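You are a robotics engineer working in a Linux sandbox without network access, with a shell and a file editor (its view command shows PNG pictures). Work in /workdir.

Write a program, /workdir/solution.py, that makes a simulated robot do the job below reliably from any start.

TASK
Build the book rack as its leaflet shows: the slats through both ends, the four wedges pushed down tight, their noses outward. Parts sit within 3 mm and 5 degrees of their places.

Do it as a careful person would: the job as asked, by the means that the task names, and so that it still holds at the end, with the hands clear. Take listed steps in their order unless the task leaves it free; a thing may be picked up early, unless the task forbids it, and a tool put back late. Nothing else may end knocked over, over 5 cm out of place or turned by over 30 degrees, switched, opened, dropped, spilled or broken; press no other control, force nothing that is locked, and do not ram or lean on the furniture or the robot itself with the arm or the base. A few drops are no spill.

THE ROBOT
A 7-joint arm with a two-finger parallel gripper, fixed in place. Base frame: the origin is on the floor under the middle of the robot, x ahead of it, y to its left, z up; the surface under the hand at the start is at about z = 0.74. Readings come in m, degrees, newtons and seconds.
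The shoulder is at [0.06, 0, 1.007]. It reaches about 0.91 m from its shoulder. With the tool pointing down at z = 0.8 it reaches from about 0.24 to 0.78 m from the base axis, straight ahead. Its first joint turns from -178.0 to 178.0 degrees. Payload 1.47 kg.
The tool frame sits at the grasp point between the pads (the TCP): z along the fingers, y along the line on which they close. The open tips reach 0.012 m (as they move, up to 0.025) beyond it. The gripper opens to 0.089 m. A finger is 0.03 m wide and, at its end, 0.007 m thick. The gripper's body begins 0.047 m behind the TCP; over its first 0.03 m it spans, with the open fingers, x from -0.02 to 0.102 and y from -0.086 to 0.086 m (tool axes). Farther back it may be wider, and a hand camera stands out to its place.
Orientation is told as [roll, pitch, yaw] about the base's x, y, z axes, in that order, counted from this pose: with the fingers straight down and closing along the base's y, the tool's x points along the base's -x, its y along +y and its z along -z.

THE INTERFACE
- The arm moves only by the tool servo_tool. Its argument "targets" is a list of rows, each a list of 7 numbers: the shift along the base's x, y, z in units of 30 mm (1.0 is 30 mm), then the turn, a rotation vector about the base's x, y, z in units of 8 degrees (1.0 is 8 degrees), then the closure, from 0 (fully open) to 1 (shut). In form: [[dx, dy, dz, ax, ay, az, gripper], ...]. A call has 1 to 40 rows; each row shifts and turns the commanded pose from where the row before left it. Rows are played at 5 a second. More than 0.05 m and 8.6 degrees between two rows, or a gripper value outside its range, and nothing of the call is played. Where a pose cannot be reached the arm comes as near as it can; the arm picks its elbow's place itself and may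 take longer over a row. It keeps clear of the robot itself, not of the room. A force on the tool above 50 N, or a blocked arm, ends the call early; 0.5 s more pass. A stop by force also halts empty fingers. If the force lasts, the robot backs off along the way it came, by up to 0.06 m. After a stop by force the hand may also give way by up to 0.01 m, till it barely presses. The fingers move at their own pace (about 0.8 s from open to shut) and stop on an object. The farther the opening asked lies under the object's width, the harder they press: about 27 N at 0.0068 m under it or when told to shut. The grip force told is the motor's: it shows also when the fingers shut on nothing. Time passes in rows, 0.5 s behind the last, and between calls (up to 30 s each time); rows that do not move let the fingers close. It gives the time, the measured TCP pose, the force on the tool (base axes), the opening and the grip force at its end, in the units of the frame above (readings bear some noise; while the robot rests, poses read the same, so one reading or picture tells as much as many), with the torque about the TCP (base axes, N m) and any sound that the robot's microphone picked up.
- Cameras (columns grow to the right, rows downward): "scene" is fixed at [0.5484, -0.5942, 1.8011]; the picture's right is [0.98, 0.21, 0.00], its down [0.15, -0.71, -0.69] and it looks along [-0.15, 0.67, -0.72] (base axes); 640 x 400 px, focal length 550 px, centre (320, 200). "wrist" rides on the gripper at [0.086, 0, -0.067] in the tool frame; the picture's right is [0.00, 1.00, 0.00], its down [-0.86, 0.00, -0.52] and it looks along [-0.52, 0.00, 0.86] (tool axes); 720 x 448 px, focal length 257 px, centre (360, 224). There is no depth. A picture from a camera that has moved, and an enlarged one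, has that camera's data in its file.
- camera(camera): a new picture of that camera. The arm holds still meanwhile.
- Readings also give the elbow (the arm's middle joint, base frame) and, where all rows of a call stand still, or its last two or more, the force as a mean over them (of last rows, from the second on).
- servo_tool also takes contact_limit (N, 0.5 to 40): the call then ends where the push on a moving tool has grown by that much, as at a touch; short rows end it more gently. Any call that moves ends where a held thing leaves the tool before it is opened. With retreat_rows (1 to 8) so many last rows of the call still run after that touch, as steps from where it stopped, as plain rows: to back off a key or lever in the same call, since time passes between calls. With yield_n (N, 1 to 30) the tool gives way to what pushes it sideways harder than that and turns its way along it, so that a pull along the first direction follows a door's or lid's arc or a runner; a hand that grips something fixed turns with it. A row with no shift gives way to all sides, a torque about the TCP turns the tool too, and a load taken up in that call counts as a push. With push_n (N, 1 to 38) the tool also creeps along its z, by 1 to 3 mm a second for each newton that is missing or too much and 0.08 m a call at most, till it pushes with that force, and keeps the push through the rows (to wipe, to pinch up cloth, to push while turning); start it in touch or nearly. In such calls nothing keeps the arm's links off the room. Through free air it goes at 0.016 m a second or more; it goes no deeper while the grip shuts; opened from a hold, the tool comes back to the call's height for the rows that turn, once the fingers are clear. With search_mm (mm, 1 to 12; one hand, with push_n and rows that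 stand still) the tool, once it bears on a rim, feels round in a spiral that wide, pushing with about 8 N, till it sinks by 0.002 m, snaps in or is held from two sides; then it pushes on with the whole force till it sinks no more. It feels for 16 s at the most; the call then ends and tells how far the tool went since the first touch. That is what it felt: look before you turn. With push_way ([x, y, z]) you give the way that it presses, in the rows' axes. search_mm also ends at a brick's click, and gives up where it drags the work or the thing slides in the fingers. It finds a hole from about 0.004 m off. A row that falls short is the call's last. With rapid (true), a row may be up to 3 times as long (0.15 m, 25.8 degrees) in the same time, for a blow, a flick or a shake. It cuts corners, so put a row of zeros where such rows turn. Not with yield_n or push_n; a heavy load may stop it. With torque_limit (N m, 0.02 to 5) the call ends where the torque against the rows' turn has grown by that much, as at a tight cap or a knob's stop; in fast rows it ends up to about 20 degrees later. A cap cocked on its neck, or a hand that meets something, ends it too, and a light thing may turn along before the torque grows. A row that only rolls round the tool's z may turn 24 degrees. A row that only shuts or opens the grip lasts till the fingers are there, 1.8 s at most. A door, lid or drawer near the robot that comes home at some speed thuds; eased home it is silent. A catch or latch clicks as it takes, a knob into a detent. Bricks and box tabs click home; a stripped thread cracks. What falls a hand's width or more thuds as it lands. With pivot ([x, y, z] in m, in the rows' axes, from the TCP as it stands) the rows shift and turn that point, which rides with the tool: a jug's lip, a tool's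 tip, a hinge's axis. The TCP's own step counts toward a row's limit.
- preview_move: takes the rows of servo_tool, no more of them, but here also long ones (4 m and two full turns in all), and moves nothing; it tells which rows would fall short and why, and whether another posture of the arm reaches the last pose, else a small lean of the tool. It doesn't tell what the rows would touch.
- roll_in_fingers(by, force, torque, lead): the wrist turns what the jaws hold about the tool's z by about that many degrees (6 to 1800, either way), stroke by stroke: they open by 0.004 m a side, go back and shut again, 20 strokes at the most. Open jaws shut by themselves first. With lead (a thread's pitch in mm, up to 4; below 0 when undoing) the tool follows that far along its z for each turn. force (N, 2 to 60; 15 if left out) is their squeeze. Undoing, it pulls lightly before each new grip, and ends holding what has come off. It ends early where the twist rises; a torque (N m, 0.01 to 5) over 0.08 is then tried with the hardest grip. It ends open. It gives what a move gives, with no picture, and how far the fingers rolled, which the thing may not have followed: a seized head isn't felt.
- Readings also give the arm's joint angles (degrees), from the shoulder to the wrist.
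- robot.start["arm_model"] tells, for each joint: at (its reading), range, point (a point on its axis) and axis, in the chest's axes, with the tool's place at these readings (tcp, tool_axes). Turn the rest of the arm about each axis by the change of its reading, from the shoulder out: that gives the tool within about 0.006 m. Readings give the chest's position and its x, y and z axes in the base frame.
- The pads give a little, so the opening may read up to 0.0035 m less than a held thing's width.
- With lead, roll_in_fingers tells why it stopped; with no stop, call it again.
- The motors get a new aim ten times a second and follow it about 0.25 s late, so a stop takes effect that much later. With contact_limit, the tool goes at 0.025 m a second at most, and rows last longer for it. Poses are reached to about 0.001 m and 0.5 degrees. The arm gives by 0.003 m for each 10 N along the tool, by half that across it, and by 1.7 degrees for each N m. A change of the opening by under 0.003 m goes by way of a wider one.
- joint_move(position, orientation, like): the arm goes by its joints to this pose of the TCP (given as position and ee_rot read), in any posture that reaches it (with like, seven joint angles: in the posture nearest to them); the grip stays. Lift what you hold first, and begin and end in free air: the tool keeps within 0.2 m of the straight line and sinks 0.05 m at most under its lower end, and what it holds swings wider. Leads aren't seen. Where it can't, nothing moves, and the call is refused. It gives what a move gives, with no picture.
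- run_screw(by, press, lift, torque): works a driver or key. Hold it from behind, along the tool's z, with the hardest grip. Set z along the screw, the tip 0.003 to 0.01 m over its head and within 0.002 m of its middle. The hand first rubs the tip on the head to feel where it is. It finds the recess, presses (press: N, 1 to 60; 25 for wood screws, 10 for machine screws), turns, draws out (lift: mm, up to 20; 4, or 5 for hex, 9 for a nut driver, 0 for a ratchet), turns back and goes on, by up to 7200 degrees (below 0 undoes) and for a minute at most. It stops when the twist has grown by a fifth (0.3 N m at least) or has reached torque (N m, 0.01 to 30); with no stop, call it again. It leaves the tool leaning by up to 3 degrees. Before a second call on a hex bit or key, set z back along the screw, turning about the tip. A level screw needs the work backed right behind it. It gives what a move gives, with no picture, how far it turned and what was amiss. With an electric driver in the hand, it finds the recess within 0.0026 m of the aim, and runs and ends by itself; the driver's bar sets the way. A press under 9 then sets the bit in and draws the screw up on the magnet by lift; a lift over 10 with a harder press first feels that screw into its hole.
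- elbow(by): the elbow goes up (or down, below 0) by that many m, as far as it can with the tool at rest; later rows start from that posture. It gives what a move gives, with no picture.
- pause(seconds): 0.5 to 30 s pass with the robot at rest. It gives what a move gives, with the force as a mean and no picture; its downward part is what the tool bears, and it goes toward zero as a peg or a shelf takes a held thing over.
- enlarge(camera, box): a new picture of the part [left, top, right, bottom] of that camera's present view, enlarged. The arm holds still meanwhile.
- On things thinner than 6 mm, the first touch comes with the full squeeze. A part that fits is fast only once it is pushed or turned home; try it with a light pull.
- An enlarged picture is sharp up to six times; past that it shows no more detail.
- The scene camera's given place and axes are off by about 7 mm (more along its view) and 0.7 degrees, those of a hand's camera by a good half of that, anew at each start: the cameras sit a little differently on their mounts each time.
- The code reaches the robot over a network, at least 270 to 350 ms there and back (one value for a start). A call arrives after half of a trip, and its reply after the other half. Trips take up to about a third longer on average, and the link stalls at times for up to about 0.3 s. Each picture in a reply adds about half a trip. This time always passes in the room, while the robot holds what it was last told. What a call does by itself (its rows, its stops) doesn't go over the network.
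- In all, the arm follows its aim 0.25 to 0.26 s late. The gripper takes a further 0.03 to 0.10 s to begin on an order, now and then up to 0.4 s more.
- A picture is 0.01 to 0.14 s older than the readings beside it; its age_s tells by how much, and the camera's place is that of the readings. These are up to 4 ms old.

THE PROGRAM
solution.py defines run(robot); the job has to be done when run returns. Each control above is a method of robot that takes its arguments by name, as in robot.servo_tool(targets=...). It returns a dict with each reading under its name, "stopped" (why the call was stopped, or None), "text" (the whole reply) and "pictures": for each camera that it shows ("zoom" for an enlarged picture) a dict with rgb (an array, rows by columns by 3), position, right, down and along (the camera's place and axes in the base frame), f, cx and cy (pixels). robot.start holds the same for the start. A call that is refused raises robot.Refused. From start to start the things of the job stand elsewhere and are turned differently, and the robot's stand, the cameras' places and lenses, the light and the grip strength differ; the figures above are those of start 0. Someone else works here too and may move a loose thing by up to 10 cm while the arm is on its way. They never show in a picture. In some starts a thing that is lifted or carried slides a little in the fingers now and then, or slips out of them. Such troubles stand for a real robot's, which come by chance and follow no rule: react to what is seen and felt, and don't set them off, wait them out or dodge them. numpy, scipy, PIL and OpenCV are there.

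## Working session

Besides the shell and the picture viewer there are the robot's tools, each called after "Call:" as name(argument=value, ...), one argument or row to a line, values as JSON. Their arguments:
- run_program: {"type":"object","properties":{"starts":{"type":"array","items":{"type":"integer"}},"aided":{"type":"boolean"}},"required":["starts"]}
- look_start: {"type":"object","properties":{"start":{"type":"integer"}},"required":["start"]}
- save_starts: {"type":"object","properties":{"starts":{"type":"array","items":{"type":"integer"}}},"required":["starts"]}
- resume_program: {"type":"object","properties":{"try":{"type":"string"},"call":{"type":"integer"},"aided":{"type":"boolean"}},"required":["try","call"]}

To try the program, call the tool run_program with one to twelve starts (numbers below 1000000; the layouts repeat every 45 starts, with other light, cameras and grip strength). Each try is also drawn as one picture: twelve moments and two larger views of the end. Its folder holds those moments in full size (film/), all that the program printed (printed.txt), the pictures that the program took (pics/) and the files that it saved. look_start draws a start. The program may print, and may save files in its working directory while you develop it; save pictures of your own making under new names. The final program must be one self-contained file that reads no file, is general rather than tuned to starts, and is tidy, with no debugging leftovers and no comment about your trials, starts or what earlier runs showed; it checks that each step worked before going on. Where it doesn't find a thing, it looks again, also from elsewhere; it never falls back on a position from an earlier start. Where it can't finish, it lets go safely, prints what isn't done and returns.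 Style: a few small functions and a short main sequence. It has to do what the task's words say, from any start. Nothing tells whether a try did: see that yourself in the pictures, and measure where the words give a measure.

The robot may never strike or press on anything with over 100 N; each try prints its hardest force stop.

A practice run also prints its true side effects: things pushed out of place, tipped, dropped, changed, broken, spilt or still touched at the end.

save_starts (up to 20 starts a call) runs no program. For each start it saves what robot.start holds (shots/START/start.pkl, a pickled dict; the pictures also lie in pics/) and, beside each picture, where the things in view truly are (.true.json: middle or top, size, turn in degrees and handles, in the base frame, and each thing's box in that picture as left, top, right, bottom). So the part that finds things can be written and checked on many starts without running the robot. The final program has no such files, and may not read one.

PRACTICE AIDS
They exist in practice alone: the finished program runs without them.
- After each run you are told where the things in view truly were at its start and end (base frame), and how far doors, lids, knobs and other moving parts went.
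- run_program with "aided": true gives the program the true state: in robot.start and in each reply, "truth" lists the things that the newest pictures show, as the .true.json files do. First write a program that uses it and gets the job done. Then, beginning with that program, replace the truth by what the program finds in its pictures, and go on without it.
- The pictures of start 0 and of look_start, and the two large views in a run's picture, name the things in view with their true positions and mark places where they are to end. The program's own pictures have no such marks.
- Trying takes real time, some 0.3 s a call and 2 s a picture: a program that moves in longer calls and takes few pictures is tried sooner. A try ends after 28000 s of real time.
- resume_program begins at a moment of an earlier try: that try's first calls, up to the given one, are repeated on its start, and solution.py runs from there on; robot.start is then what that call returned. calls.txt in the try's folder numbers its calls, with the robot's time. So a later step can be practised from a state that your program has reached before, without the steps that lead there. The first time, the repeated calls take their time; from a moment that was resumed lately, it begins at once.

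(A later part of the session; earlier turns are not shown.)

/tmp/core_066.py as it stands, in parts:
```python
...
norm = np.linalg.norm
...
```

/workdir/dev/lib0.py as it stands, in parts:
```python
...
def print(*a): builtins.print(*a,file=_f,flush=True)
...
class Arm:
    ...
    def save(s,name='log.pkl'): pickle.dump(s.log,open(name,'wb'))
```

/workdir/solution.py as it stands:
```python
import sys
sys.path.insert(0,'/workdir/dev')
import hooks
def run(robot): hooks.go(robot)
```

```bash
cd /workdir/dev; grep -nE "open\(|pickle|truth|import |sleep|print\(" core.py; grep -n "#" core.py | grep -v "^.*# -----" | cut -c1-170
```

```text
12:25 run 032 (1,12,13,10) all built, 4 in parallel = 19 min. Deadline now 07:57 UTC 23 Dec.
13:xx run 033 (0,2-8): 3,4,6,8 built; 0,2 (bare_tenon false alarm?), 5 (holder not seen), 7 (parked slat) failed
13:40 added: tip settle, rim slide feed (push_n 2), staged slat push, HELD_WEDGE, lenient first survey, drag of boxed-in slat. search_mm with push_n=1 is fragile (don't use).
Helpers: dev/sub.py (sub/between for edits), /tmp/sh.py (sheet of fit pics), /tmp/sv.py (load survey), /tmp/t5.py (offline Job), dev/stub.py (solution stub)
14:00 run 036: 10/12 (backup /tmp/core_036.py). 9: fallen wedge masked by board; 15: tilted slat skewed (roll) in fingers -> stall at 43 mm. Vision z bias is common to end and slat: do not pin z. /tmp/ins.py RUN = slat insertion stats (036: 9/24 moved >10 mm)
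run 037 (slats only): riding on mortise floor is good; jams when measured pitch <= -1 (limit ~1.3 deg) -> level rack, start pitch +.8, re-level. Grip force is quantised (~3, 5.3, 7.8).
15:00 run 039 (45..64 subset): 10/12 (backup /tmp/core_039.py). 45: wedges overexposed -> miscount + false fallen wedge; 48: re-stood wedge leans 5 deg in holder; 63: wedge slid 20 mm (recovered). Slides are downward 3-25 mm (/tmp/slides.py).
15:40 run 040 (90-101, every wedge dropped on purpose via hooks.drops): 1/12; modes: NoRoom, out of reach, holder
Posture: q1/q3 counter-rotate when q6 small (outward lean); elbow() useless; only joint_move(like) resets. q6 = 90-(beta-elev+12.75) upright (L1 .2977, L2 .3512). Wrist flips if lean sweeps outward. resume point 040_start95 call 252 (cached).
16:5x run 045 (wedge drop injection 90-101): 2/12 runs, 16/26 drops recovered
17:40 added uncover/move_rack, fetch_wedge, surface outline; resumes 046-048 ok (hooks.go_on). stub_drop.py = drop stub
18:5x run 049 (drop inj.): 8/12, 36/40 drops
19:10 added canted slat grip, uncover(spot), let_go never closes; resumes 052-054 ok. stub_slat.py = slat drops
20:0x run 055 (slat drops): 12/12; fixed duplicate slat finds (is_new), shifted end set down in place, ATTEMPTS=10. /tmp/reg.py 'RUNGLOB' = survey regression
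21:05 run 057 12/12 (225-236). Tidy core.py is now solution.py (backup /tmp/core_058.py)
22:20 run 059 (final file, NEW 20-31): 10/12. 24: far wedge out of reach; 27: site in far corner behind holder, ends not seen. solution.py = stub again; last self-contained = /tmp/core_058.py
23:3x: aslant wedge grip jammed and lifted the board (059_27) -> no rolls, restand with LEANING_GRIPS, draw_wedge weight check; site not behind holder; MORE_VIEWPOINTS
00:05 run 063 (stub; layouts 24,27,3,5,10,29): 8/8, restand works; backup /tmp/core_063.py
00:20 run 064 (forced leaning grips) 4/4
6:import contextlib
7:import itertools
9:import cv2
10:import numpy as np
11:from scipy import ndimage
12:from scipy.optimize import least_squares
13:from scipy.spatial import ConvexHull
14:from scipy.spatial.transform import Rotation
1875:            print(f"{name}: {trouble}")
1890:    print("Not done: " + ", ".join(name for name, *_ in steps) if steps else "The rack is built.")
198:END_HALF = 9 * MM           # half the thickness of an end
202:HOLE_OUTER = 112.3 * MM     # the wall of a slat's hole on which the wedge bears
507:LOOKOUT = 1.09      # a height of the tool that is well clear of everything
861:# In the rack's frame, which is the first end's with x along the slats:
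862:FLOOR = patch((-0.05, 0.284), (-0.066, 0.066))      # what the parts stand on
863:PATH = patch((-0.05, 0.322), (-0.066, 0.066))       # what the parts pass over
864:ROOM = patch((-0.165, 0.35), (-0.105, 0.105))       # what the hand passes over
868:ELBOW_ROOM = 0.12       # from the first end to the middle of a part that is yet to be picked up
1020:NOSE_GRIP = 0.023       # from a wedge's back to the middle of the fingers, whose knuckles have to pass the end
1023:LIGHT = 0.0403          # the opening that holds a slat just firmly enough to carry it
1052:        self.held = None        # the load's pose in the tool frame
1053:        self.frame = None       # where the load was picked up; corrected in place when it is put down
1054:        self.engaged = False    # whether the load is in the rack, so that it can't be put back
1307:SPAN = 2 * (END_HALF + SHOULDER)    # from one end's middle to the other's
1308:TIGHT = 0.0338                      # how far a tight wedge stands out above its tenon
1394:        self.ends = []          # the first end comes first once there is a site
1395:        self.slats, self.wedges = [], []    # those that wait
1396:        self.holes = {y: pose((-0.0073, y, 0.035), pitch=-0.7) for y in HOLDER_HOLES}    # how a wedge stands in each
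1397:        self.fitted = {}        # by (shape, end, side): the pose in the first end's frame
1398:        self.parts = {}         # the same in the base frame
1424:    # ---- finding the parts
1526:    # ---- the first end
1594:    # ---- the slats
1671:    # ---- the wedges
1816:    # ---- the second end
```

```bash
cd /workdir; cp dev/core.py solution.py; python3 -c "
import ast,time;t=time.time();import solution;print('import ok',round(time.time()-t,1),'s')"; md5sum solution.py dev/core.py; wc -l solution.py; df -h /workdir | tail -1; rm -rf __pycache__
```

```text
import ok 0.8 s
85e60084ff807d09bc5845add3fb1948  solution.py
85e60084ff807d09bc5845add3fb1948  dev/core.py
1890 solution.py
/dev/vda        252G   22G   60G  27% /
```

Call:
run_program(
  starts=[32,33,34,35,36,37,38,39,40,41,42,43],
)

```text
start 32: the program ran to its end; ended at 1011 s after 515 calls; force stops 0; side effects: none; picture: runs/067_start32/film.png
truly, at the start (base frame, m): rack end middle [0.26, 0.509, 0.802], turned -11.0 degrees; rack end middle [0.577, 0.37, 0.811], turned 117.0 degrees; slat middle [0.133, 0.722, 0.767], turned 45.0 degrees; slat middle [0.193, 0.663, 0.767], turned 45.0 degrees; wedge middle [0.583, 0.176, 0.782], turned -46.0 degrees; wedge middle [0.622, 0.215, 0.782], turned -46.0 degrees; wedge middle [0.662, 0.253, 0.782], turned -46.0 degrees; wedge middle [0.701, 0.292, 0.782], turned -46.0 degrees
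truly, at the end (base frame, m): rack end middle [0.231, 0.489, 0.802], turned 16.0 degrees; rack end middle [0.402, 0.537, 0.802], turned -164.0 degrees; slat middle [0.308, 0.545, 0.785], turned 16.0 degrees; slat middle [0.326, 0.482, 0.785], turned 16.0 degrees; wedge middle [0.219, 0.452, 0.793], turned -164.0 degrees; wedge middle [0.201, 0.516, 0.793], turned -164.0 degrees; wedge middle [0.414, 0.576, 0.793], turned 16.0 degrees; wedge middle [0.432, 0.512, 0.793], turned 16.0 degrees; slat board middle [0.163, 0.692, 0.75], turned -45.0 degrees; book rack leaflet middle [0.657, 0.718, 0.873], turned -36.0 degrees
the first end: an end is not where it was
the fourth wedge: it slipped out of the fingers
The rack is built.

start 33: the program ran to its end; ended at 905 s after 467 calls; force stops 0; side effects: none; picture: runs/067_start33/film.png
truly, at the start (base frame, m): rack end middle [0.255, 0.283, 0.802], turned 16.0 degrees; rack end middle [0.458, 0.324, 0.802], turned 138.0 degrees; slat middle [0.046, 0.611, 0.767], turned 51.0 degrees; slat middle [0.292, 0.548, 0.751], turned 153.0 degrees; wedge middle [0.524, 0.058, 0.782], turned -47.0 degrees; wedge middle [0.564, 0.096, 0.782], turned -47.0 degrees; wedge middle [0.603, 0.134, 0.782], turned -47.0 degrees; wedge middle [0.643, 0.172, 0.782], turned -47.0 degrees
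truly, at the end (base frame, m): rack end middle [0.308, 0.206, 0.802], turned 130.0 degrees; rack end middle [0.194, 0.342, 0.802], turned 130.0 degrees; slat middle [0.225, 0.253, 0.785], turned 130.0 degrees; slat middle [0.276, 0.295, 0.785], turned -50.0 degrees; wedge middle [0.347, 0.21, 0.793], turned -50.0 degrees; wedge middle [0.295, 0.168, 0.793], turned -50.0 degrees; wedge middle [0.155, 0.338, 0.793], turned 130.0 degrees; wedge middle [0.205, 0.38, 0.793], turned 130.0 degrees; wedge board middle [0.55, 0.177, 0.759], turned -46.0 degrees; slat board middle [0.079, 0.585, 0.75], turned -39.0 degrees
the second end: an end is not where it was
The rack is built.

start 34: the program ran to its end; ended at 851 s after 425 calls; force stops 0; side effects: none; picture: runs/067_start34/film.png
truly, at the start (base frame, m): rack end middle [0.261, 0.262, 0.802], turned 122.0 degrees; rack end middle [0.483, 0.277, 0.807], turned 166.0 degrees; slat middle [0.083, 0.599, 0.767], turned 60.0 degrees; slat middle [0.156, 0.557, 0.767], turned 60.0 degrees; wedge middle [0.489, 0.047, 0.782], turned -51.0 degrees; wedge middle [0.531, 0.082, 0.782], turned -51.0 degrees; wedge middle [0.574, 0.117, 0.782], turned -51.0 degrees; wedge middle [0.616, 0.152, 0.782], turned -51.0 degrees; wedge board middle [0.523, 0.163, 0.759], turned -51.0 degrees
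truly, at the end (base frame, m): rack end middle [0.379, 0.504, 0.802], turned 134.0 degrees; rack end middle [0.503, 0.376, 0.802], turned 134.0 degrees; slat middle [0.417, 0.417, 0.785], turned 134.0 degrees; slat middle [0.464, 0.463, 0.785], turned 134.0 degrees; wedge middle [0.541, 0.384, 0.793], turned -46.0 degrees; wedge middle [0.494, 0.338, 0.793], turned -46.0 degrees; wedge middle [0.341, 0.497, 0.793], turned 134.0 degrees; wedge middle [0.388, 0.542, 0.793], turned 134.0 degrees; book rack leaflet middle [0.595, 0.624, 0.873], turned -43.0 degrees; wedge board middle [0.524, 0.164, 0.759], turned -51.0 degrees; slat board middle [0.12, 0.578, 0.75], turned -30.0 degrees
The rack is built.

start 35: the program ran to its end; ended at 876 s after 455 calls; force stops 0; side effects: none; picture: runs/067_start35/film.png
truly, at the start (base frame, m): rack end middle [0.526, 0.327, 0.802], turned -37.0 degrees; rack end middle [0.383, 0.24, 0.802], turned -122.0 degrees; slat middle [0.141, 0.565, 0.767], turned 37.0 degrees; slat middle [0.251, 0.411, 0.751], turned -173.0 degrees; wedge middle [0.606, -0.001, 0.782], turned -49.0 degrees; wedge middle [0.648, 0.035, 0.782], turned -49.0 degrees; wedge middle [0.69, 0.071, 0.782], turned -49.0 degrees; wedge middle [0.731, 0.107, 0.782], turned -49.0 degrees
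truly, at the end (base frame, m): rack end middle [0.589, 0.329, 0.802], turned -45.0 degrees; rack end middle [0.462, 0.454, 0.802], turned 135.0 degrees; slat middle [0.502, 0.368, 0.785], turned -45.0 degrees; slat middle [0.549, 0.415, 0.785], turned 135.0 degrees; wedge middle [0.627, 0.337, 0.793], turned -45.0 degrees; wedge middle [0.581, 0.291, 0.793], turned -45.0 degrees; wedge middle [0.424, 0.446, 0.793], turned 135.0 degrees; wedge middle [0.471, 0.493, 0.793], turned 135.0 degrees; book rack leaflet middle [0.517, 0.651, 0.873], turned -43.0 degrees; wedge board middle [0.636, 0.115, 0.759], turned -50.0 degrees
The rack is built.

start 36: the program ran to its end; ended at 919 s after 471 calls; force stops 0; side effects: none; picture: runs/067_start36/film.png
truly, at the start (base frame, m): rack end middle [0.457, 0.381, 0.802], turned -110.0 degrees; rack end middle [0.666, 0.241, 0.811], turned 26.0 degrees; slat middle [0.203, 0.643, 0.767], turned 33.0 degrees; slat middle [0.369, 0.55, 0.751], turned 19.0 degrees; wedge middle [0.634, 0.051, 0.782], turned -44.0 degrees; wedge middle [0.673, 0.09, 0.782], turned -44.0 degrees; wedge middle [0.711, 0.129, 0.782], turned -44.0 degrees; wedge middle [0.75, 0.169, 0.782], turned -44.0 degrees
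truly, at the end (base frame, m): rack end middle [0.306, 0.386, 0.802], turned -170.0 degrees; rack end middle [0.481, 0.417, 0.802], turned 10.0 degrees; slat middle [0.388, 0.434, 0.785], turned 10.0 degrees; slat middle [0.4, 0.368, 0.785], turned -170.0 degrees; wedge middle [0.291, 0.349, 0.793], turned -170.0 degrees; wedge middle [0.279, 0.415, 0.793], turned -170.0 degrees; wedge middle [0.497, 0.453, 0.793], turned 10.0 degrees; wedge middle [0.508, 0.388, 0.793], turned 10.0 degrees; slat board middle [0.226, 0.608, 0.75], turned -57.0 degrees; book rack leaflet middle [0.627, 0.709, 0.873], turned -40.0 degrees
The rack is built.

start 37: the program ran to its end; ended at 1444 s after 674 calls; force stops 0; side effects: none; picture: runs/067_start37/film.png
truly, at the start (base frame, m): rack end middle [0.406, 0.413, 0.802], turned 40.0 degrees; rack end middle [0.392, 0.209, 0.802], turned 35.0 degrees; slat middle [0.175, 0.553, 0.767], turned 36.0 degrees; slat middle [0.225, 0.485, 0.767], turned 36.0 degrees; wedge middle [0.6, 0.002, 0.782], turned -53.0 degrees; wedge middle [0.644, 0.036, 0.782], turned -53.0 degrees; wedge middle [0.687, 0.069, 0.782], turned -53.0 degrees; wedge middle [0.731, 0.103, 0.782], turned -53.0 degrees; wedge board middle [0.638, 0.117, 0.759], turned -53.0 degrees
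truly, at the end (base frame, m): rack end middle [0.409, 0.47, 0.802], turned 130.0 degrees; rack end middle [0.524, 0.335, 0.802], turned -50.0 degrees; slat middle [0.491, 0.424, 0.785], turned 130.0 degrees; slat middle [0.441, 0.381, 0.785], turned -50.0 degrees; wedge middle [0.37, 0.465, 0.793], turned 130.0 degrees; wedge middle [0.42, 0.508, 0.793], turned 130.0 degrees; wedge middle [0.563, 0.34, 0.793], turned -50.0 degrees; wedge middle [0.512, 0.297, 0.793], turned -50.0 degrees; book rack leaflet middle [0.62, 0.584, 0.873], turned -45.0 degrees; slat board middle [0.2, 0.519, 0.75], turned -54.0 degrees; wedge board middle [0.638, 0.117, 0.759], turned -52.0 degrees
the second slat: it slipped out of the fingers
the first wedge: it slipped out of the fingers
the second end: it slipped out of the fingers
the third wedge: it slipped out of the fingers
The rack is built.

start 38: the program ran to its end; ended at 994 s after 495 calls; force stops 0; side effects: none; picture: runs/067_start38/film.png
truly, at the start (base frame, m): rack end middle [0.328, 0.465, 0.802], turned -21.0 degrees; rack end middle [0.573, 0.342, 0.807], turned -138.0 degrees; slat middle [0.097, 0.681, 0.767], turned 48.0 degrees; slat middle [0.212, 0.523, 0.746], turned -128.0 degrees; wedge middle [0.606, 0.108, 0.782], turned -39.0 degrees; wedge middle [0.641, 0.151, 0.782], turned -39.0 degrees; wedge middle [0.676, 0.193, 0.782], turned -39.0 degrees; wedge middle [0.711, 0.235, 0.782], turned -39.0 degrees
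truly, at the end (base frame, m): rack end middle [0.358, 0.317, 0.802], turned -97.0 degrees; rack end middle [0.381, 0.493, 0.802], turned -97.0 degrees; slat middle [0.337, 0.409, 0.785], turned 83.0 degrees; slat middle [0.402, 0.401, 0.785], turned -97.0 degrees; wedge middle [0.388, 0.292, 0.793], turned -97.0 degrees; wedge middle [0.322, 0.3, 0.793], turned -97.0 degrees; wedge middle [0.352, 0.519, 0.793], turned 83.0 degrees; wedge middle [0.416, 0.51, 0.793], turned 83.0 degrees; wedge board middle [0.616, 0.228, 0.759], turned -40.0 degrees; slat board middle [0.128, 0.652, 0.75], turned -42.0 degrees
the first wedge: it slipped out of the fingers
The rack is built.

start 39: the program ran to its end; ended at 1441 s after 705 calls; force stops 0; side effects: none; picture: runs/067_start39/film.png
truly, at the start (base frame, m): rack end middle [0.296, 0.38, 0.802], turned 11.0 degrees; rack end middle [0.447, 0.255, 0.802], turned 81.0 degrees; slat middle [0.201, 0.637, 0.767], turned 53.0 degrees; slat middle [0.268, 0.587, 0.767], turned 53.0 degrees; wedge middle [0.643, 0.029, 0.782], turned -49.0 degrees; wedge middle [0.684, 0.066, 0.782], turned -49.0 degrees; wedge middle [0.725, 0.102, 0.782], turned -49.0 degrees; wedge middle [0.766, 0.139, 0.782], turned -49.0 degrees
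truly, at the end (base frame, m): rack end middle [0.477, 0.464, 0.802], turned 128.0 degrees; rack end middle [0.588, 0.325, 0.802], turned 128.0 degrees; slat middle [0.506, 0.374, 0.785], turned 128.0 degrees; slat middle [0.558, 0.415, 0.785], turned 128.0 degrees; wedge middle [0.627, 0.329, 0.793], turned -52.0 degrees; wedge middle [0.575, 0.287, 0.793], turned -52.0 degrees; wedge middle [0.438, 0.46, 0.793], turned 128.0 degrees; wedge middle [0.489, 0.501, 0.793], turned 128.0 degrees; book rack leaflet middle [0.664, 0.612, 0.873], turned -37.0 degrees; wedge board middle [0.671, 0.148, 0.759], turned -49.0 degrees
the first slat: the slat is not home
the third wedge: it slipped out of the fingers
the fourth wedge: it slipped out of the fingers
The rack is built.

start 40: the program ran to its end; ended at 837 s after 421 calls; force stops 0; side effects: none; picture: runs/067_start40/film.png
truly, at the start (base frame, m): rack end middle [0.389, 0.593, 0.802], turned 6.0 degrees; rack end middle [0.367, 0.345, 0.802], turned -154.0 degrees; slat middle [0.127, 0.699, 0.767], turned 42.0 degrees; slat middle [0.184, 0.637, 0.767], turned 42.0 degrees; wedge middle [0.577, 0.102, 0.782], turned -48.0 degrees; wedge middle [0.618, 0.139, 0.782], turned -48.0 degrees; wedge middle [0.659, 0.176, 0.782], turned -48.0 degrees; wedge middle [0.7, 0.212, 0.782], turned -48.0 degrees
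truly, at the end (base frame, m): rack end middle [0.348, 0.352, 0.802], turned -45.0 degrees; rack end middle [0.221, 0.477, 0.802], turned -45.0 degrees; slat middle [0.308, 0.438, 0.785], turned -45.0 degrees; slat middle [0.261, 0.391, 0.785], turned -45.0 degrees; wedge middle [0.183, 0.469, 0.793], turned 135.0 degrees; wedge middle [0.229, 0.515, 0.793], turned 135.0 degrees; wedge middle [0.386, 0.361, 0.793], turned -45.0 degrees; wedge middle [0.34, 0.314, 0.793], turned -45.0 degrees; slat board middle [0.156, 0.668, 0.75], turned -48.0 degrees
The rack is built.

start 41: the program ran to its end; ended at 973 s after 501 calls; force stops 0; side effects: none; picture: runs/067_start41/film.png
truly, at the start (base frame, m): rack end middle [0.354, 0.26, 0.802], turned 7.0 degrees; rack end middle [0.601, 0.208, 0.807], turned 168.0 degrees; slat middle [0.164, 0.511, 0.767], turned 44.0 degrees; slat middle [0.222, 0.451, 0.767], turned 44.0 degrees; wedge middle [0.606, -0.06, 0.782], turned -39.0 degrees; wedge middle [0.64, -0.017, 0.782], turned -39.0 degrees; wedge middle [0.675, 0.026, 0.782], turned -39.0 degrees; wedge middle [0.709, 0.069, 0.782], turned -39.0 degrees; slat board middle [0.193, 0.481, 0.75], turned -46.0 degrees
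truly, at the end (base frame, m): rack end middle [0.413, 0.171, 0.802], turned 92.0 degrees; rack end middle [0.408, 0.349, 0.802], turned -88.0 degrees; slat middle [0.378, 0.259, 0.785], turned 92.0 degrees; slat middle [0.443, 0.261, 0.785], turned 92.0 degrees; wedge middle [0.446, 0.151, 0.793], turned -88.0 degrees; wedge middle [0.381, 0.149, 0.793], turned -88.0 degrees; wedge middle [0.374, 0.37, 0.793], turned 92.0 degrees; wedge middle [0.44, 0.372, 0.793], turned 92.0 degrees; book rack leaflet middle [0.627, 0.515, 0.873], turned -53.0 degrees; wedge board middle [0.616, 0.061, 0.759], turned -39.0 degrees; slat board middle [0.193, 0.481, 0.75], turned -46.0 degrees
finding the parts: an end is not where it was
The rack is built.

start 42: the program ran to its end; ended at 857 s after 431 calls; force stops 0; side effects: none; picture: runs/067_start42/film.png
truly, at the start (base frame, m): rack end middle [0.326, 0.454, 0.802], turned -177.0 degrees; rack end middle [0.374, 0.243, 0.802], turned 25.0 degrees; slat middle [0.105, 0.57, 0.767], turned 43.0 degrees; slat middle [0.163, 0.508, 0.767], turned 43.0 degrees; wedge middle [0.529, 0.014, 0.782], turned -53.0 degrees; wedge middle [0.573, 0.047, 0.782], turned -53.0 degrees; wedge middle [0.616, 0.081, 0.782], turned -53.0 degrees; wedge middle [0.66, 0.114, 0.782], turned -53.0 degrees; book rack leaflet middle [0.528, 0.622, 0.873], turned -53.0 degrees; wedge board middle [0.567, 0.128, 0.759], turned -53.0 degrees
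truly, at the end (base frame, m): rack end middle [0.172, 0.335, 0.802], turned -138.0 degrees; rack end middle [0.303, 0.454, 0.802], turned 42.0 degrees; slat middle [0.215, 0.419, 0.785], turned 42.0 degrees; slat middle [0.26, 0.37, 0.785], turned 42.0 degrees; wedge middle [0.178, 0.296, 0.793], turned -138.0 degrees; wedge middle [0.134, 0.345, 0.793], turned -138.0 degrees; wedge middle [0.297, 0.493, 0.793], turned 42.0 degrees; wedge middle [0.342, 0.444, 0.793], turned 42.0 degrees; slat board middle [0.134, 0.539, 0.75], turned -47.0 degrees; book rack leaflet middle [0.528, 0.622, 0.873], turned -53.0 degrees
The rack is built.

start 43: the program ran to its end; ended at 909 s after 462 calls; force stops 0; side effects: none; picture: runs/067_start43/film.png
truly, at the start (base frame, m): rack end middle [0.44, 0.407, 0.802], turned 141.0 degrees; rack end middle [0.52, 0.288, 0.802], turned -140.0 degrees; slat middle [0.297, 0.434, 0.746], turned 42.0 degrees; slat middle [0.174, 0.475, 0.767], turned 47.0 degrees; wedge middle [0.595, -0.023, 0.782], turned -49.0 degrees; wedge middle [0.636, 0.013, 0.782], turned -49.0 degrees; wedge middle [0.678, 0.049, 0.782], turned -49.0 degrees; wedge middle [0.719, 0.085, 0.782], turned -49.0 degrees
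truly, at the end (base frame, m): rack end middle [0.537, 0.269, 0.802], turned -134.0 degrees; rack end middle [0.413, 0.141, 0.802], turned -134.0 degrees; slat middle [0.498, 0.182, 0.785], turned 46.0 degrees; slat middle [0.451, 0.228, 0.785], turned 46.0 degrees; wedge middle [0.421, 0.103, 0.793], turned -134.0 degrees; wedge middle [0.374, 0.149, 0.793], turned -134.0 degrees; wedge middle [0.529, 0.307, 0.793], turned 46.0 degrees; wedge middle [0.576, 0.261, 0.793], turned 46.0 degrees; wedge board middle [0.625, 0.095, 0.759], turned -49.0 degrees
The rack is built.
```

```bash
cd /workdir; ls runs/067_start37 runs/067_start37/film; ls runs/067_start37/pics | wc -l; cat runs/067_start37/printed.txt; head -3 runs/067_start37/calls.txt | cut -c1-300; tail -3 runs/067_start37/calls.txt | cut -c1-300
cat > /tmp/final.py <<'EOF'
import numpy as np
# true end states as told after the run: ends, slats, wedges as (x, y, z, turn)
D={
32:([(.231,.489,.802,16),(.402,.537,.802,-164)],[(.308,.545,.785,16),(.326,.482,.785,16)],[(.219,.452,.793,-164),(.201,.516,.793,-164),(.414,.576,.793,16),(.432,.512,.793,16)]),
33:([(.308,.206,.802,130),(.194,.342,.802,130)],[(.225,.253,.785,130),(.276,.295,.785,-50)],[(.347,.21,.793,-50),(.295,.168,.793,-50),(.155,.338,.793,130),(.205,.38,.793,130)]),
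34:([(.379,.504,.802,134),(.503,.376,.802,134)],[(.417,.417,.785,134),(.464,.463,.785,134)],[(.541,.384,.793,-46),(.494,.338,.793,-46),(.341,.497,.793,134),(.388,.542,.793,134)]),
35:([(.589,.329,.802,-45),(.462,.454,.802,135)],[(.502,.368,.785,-45),(.549,.415,.785,135)],[(.627,.337,.793,-45),(.581,.291,.793,-45),(.424,.446,.793,135),(.471,.493,.793,135)]),
36:([(.306,.386,.802,-170),(.481,.417,.802,10)],[(.388,.434,.785,10),(.4,.368,.785,-170)],[(.291,.349,.793,-170),(.279,.415,.793,-170),(.497,.453,.793,10),(.508,.388,.793,10)]),
37:([(.409,.47,.802,130),(.524,.335,.802,-50)],[(.491,.424,.785,130),(.441,.381,.785,-50)],[(.37,.465,.793,130),(.42,.508,.793,130),(.563,.34,.793,-50),(.512,.297,.793,-50)]),
38:([(.358,.317,.802,-97),(.381,.493,.802,-97)],[(.337,.409,.785,83),(.402,.401,.785,-97)],[(.388,.292,.793,-97),(.322,.3,.793,-97),(.352,.519,.793,83),(.416,.51,.793,83)]),
39:([(.477,.464,.802,128),(.588,.325,.802,128)],[(.506,.374,.785,128),(.558,.415,.785,128)],[(.627,.329,.793,-52),(.575,.287,.793,-52),(.438,.46,.793,128),(.489,.501,.793,128)]),
40:([(.348,.352,.802,-45),(.221,.477,.802,-45)],[(.308,.438,.785,-45),(.261,.391,.785,-45)],[(.183,.469,.793,135),(.229,.515,.793,135),(.386,.361,.793,-45),(.34,.314,.793,-45)]),
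41:([(.413,.171,.802,92),(.408,.349,.802,-88)],[(.378,.259,.785,92),(.443,.261,.785,92)],[(.446,.151,.793,-88),(.381,.149,.793,-88),(.374,.37,.793,92),(.44,.372,.793,92)]),
42:([(.172,.335,.802,-138),(.303,.454,.802,42)],[(.215,.419,.785,42),(.26,.37,.785,42)],[(.178,.296,.793,-138),(.134,.345,.793,-138),(.297,.493,.793,42),(.342,.444,.793,42)]),
43:([(.537,.269,.802,-134),(.413,.141,.802,-134)],[(.498,.182,.785,46),(.451,.228,.785,46)],[(.421,.103,.793,-134),(.374,.149,.793,-134),(.529,.307,.793,46),(.576,.261,.793,46)]),
}
w=lambda a,p=360:(a+p/2)%p-p/2
for s,(E,S,W) in D.items():
    E,S,W=map(np.array,(E,S,W)); c=E[:,:2].mean(0); d=E[1,:2]-E[0,:2]; L=np.linalg.norm(d); u=d/L; v=np.array([-u[1],u[0]]); a=np.degrees(np.arctan2(u[1],u[0]))
    loc=lambda P:np.c_[(P[:,:2]-c)@u,(P[:,:2]-c)@v]*1e3
    s_,w_=loc(S),loc(W)
    es=np.hypot(s_[:,0],abs(s_[:,1])-33).max(); ew=np.hypot(abs(w_[:,0])-(89+9+12.35),abs(w_[:,1])-33).max()
    nose=abs(w(W[:,3]-a-180*(w_[:,0]<0))).max(); ang=abs(w(np.r_[E[:,3],S[:,3]]-a,180)).max()
    print(s,'span %.1f'%(L*1e3),'slat off %.1f'%es,'wedge off %.1f'%ew,'nose from outward %.1f'%nose,'turn %.1f'%ang,'corners',len({(x>0,y>0) for x,y in w_}),'z',set(E[:,2]),set(S[:,2]),set(W[:,2]))
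EOF
python3 /tmp/final.py | sed 's/np.float64//g'
```

```text
runs/067_start37:
calls.txt
film
film.png
pics
printed.txt
solution.py

runs/067_start37/film:
00_0s.png
01_54s.png
02_99s.png
03_147s.png
04_213s.png
05_307s.png
06_498s.png
07_702s.png
08_916s.png
09_1076s.png
10_1256s.png
11_1444s.png
344
the second slat: it slipped out of the fingers
the first wedge: it slipped out of the fingers
the second end: it slipped out of the fingers
the third wedge: it slipped out of the fingers
The rack is built.
1 1.6 s servo_tool
2 2.9 s servo_tool
3 7.7 s joint_move
672 1438.2 s servo_tool
673 1443.6 s servo_tool
674 1444.1 s camera
32 span 177.6 slat off 1.0 wedge off 1.4 nose from outward 0.3 turn 0.3 corners 4 z {(0.802)} {(0.785)} {(0.793)}
33 span 177.5 slat off 0.7 wedge off 1.6 nose from outward 0.0 turn 0.0 corners 4 z {(0.802)} {(0.785)} {(0.793)}
34 span 178.2 slat off 0.7 wedge off 0.9 nose from outward 0.1 turn 0.1 corners 4 z {(0.802)} {(0.785)} {(0.793)}
35 span 178.2 slat off 0.4 wedge off 1.2 nose from outward 0.5 turn 0.5 corners 4 z {(0.802)} {(0.785)} {(0.793)}
36 span 177.7 slat off 1.3 wedge off 0.9 nose from outward 0.0 turn 0.0 corners 4 z {(0.802)} {(0.785)} {(0.793)}
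37 span 177.3 slat off 0.6 wedge off 0.9 nose from outward 0.4 turn 0.4 corners 4 z {(0.802)} {(0.785)} {(0.793)}
38 span 177.5 slat off 0.4 wedge off 1.0 nose from outward 0.4 turn 0.4 corners 4 z {(0.802)} {(0.785)} {(0.793)}
39 span 177.9 slat off 0.7 wedge off 0.9 nose from outward 0.6 turn 0.6 corners 4 z {(0.802)} {(0.785)} {(0.793)}
40 span 178.2 slat off 0.4 wedge off 0.7 nose from outward 0.5 turn 0.5 corners 4 z {(0.802)} {(0.785)} {(0.793)}
41 span 178.1 slat off 0.5 wedge off 0.9 nose from outward 0.4 turn 0.4 corners 4 z {(0.802)} {(0.785)} {(0.793)}
42 span 177.0 slat off 0.3 wedge off 0.7 nose from outward 0.3 turn 0.3 corners 4 z {(0.802)} {(0.785)} {(0.793)}
43 span 178.2 slat off 0.7 wedge off 0.9 nose from outward 0.1 turn 0.1 corners 4 z {(0.802)} {(0.785)} {(0.793)}
```

View /workdir/runs/067_start37/film.png

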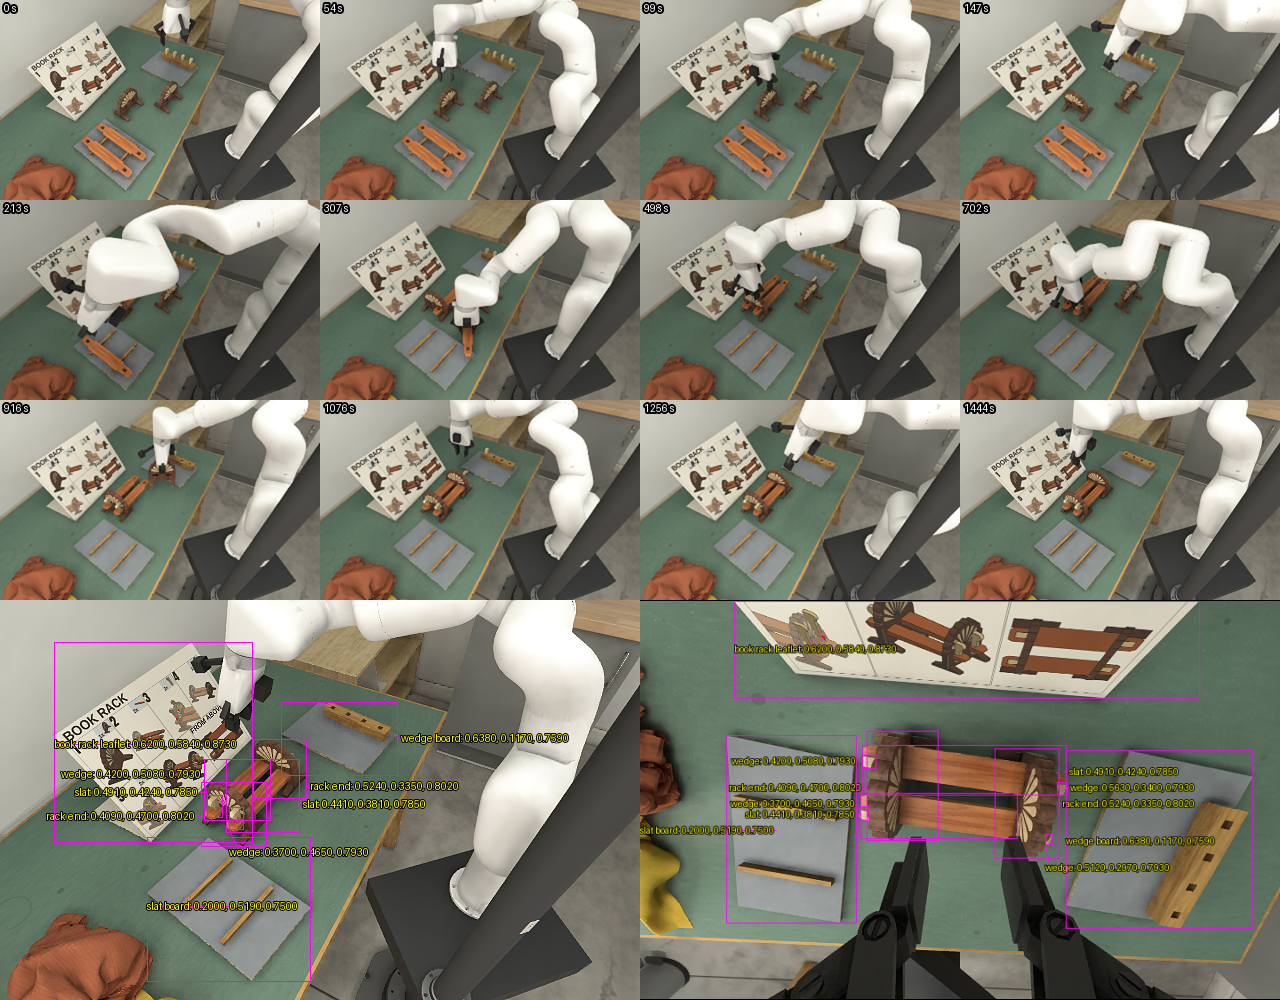

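```bash
cd /workdir; rm -f /tmp/m.png; python3 - <<'EOF'
from PIL import Image, ImageDraw
import glob
sheet=Image.new('RGB',(1600,900))
for k,s in enumerate(range(32,44)):
    im=Image.open(sorted(glob.glob(f'runs/067_start{s}/film/*.png'))[-1]).convert('RGB'); w,h=im.size
    im=im.crop((int(.02*w),int(.05*h),int(.77*w),int(.95*h))).resize((400,300),Image.LANCZOS)
    ImageDraw.Draw(im).text((4,4),str(s),fill='red'); sheet.paste(im,(400*(k%4),300*(k//4)))
sheet.save('/tmp/m.png')
EOF
cmp solution.py runs/067_start37/solution.py && echo "tested file = solution.py"; grep -c "slipped" runs/067_start*/printed.txt
```

```text
tested file = solution.py
runs/067_start32/printed.txt:1
runs/067_start33/printed.txt:0
runs/067_start34/printed.txt:0
runs/067_start35/printed.txt:0
runs/067_start36/printed.txt:0
runs/067_start37/printed.txt:4
runs/067_start38/printed.txt:1
runs/067_start39/printed.txt:2
runs/067_start40/printed.txt:0
runs/067_start41/printed.txt:0
runs/067_start42/printed.txt:0
runs/067_start43/printed.txt:0
```

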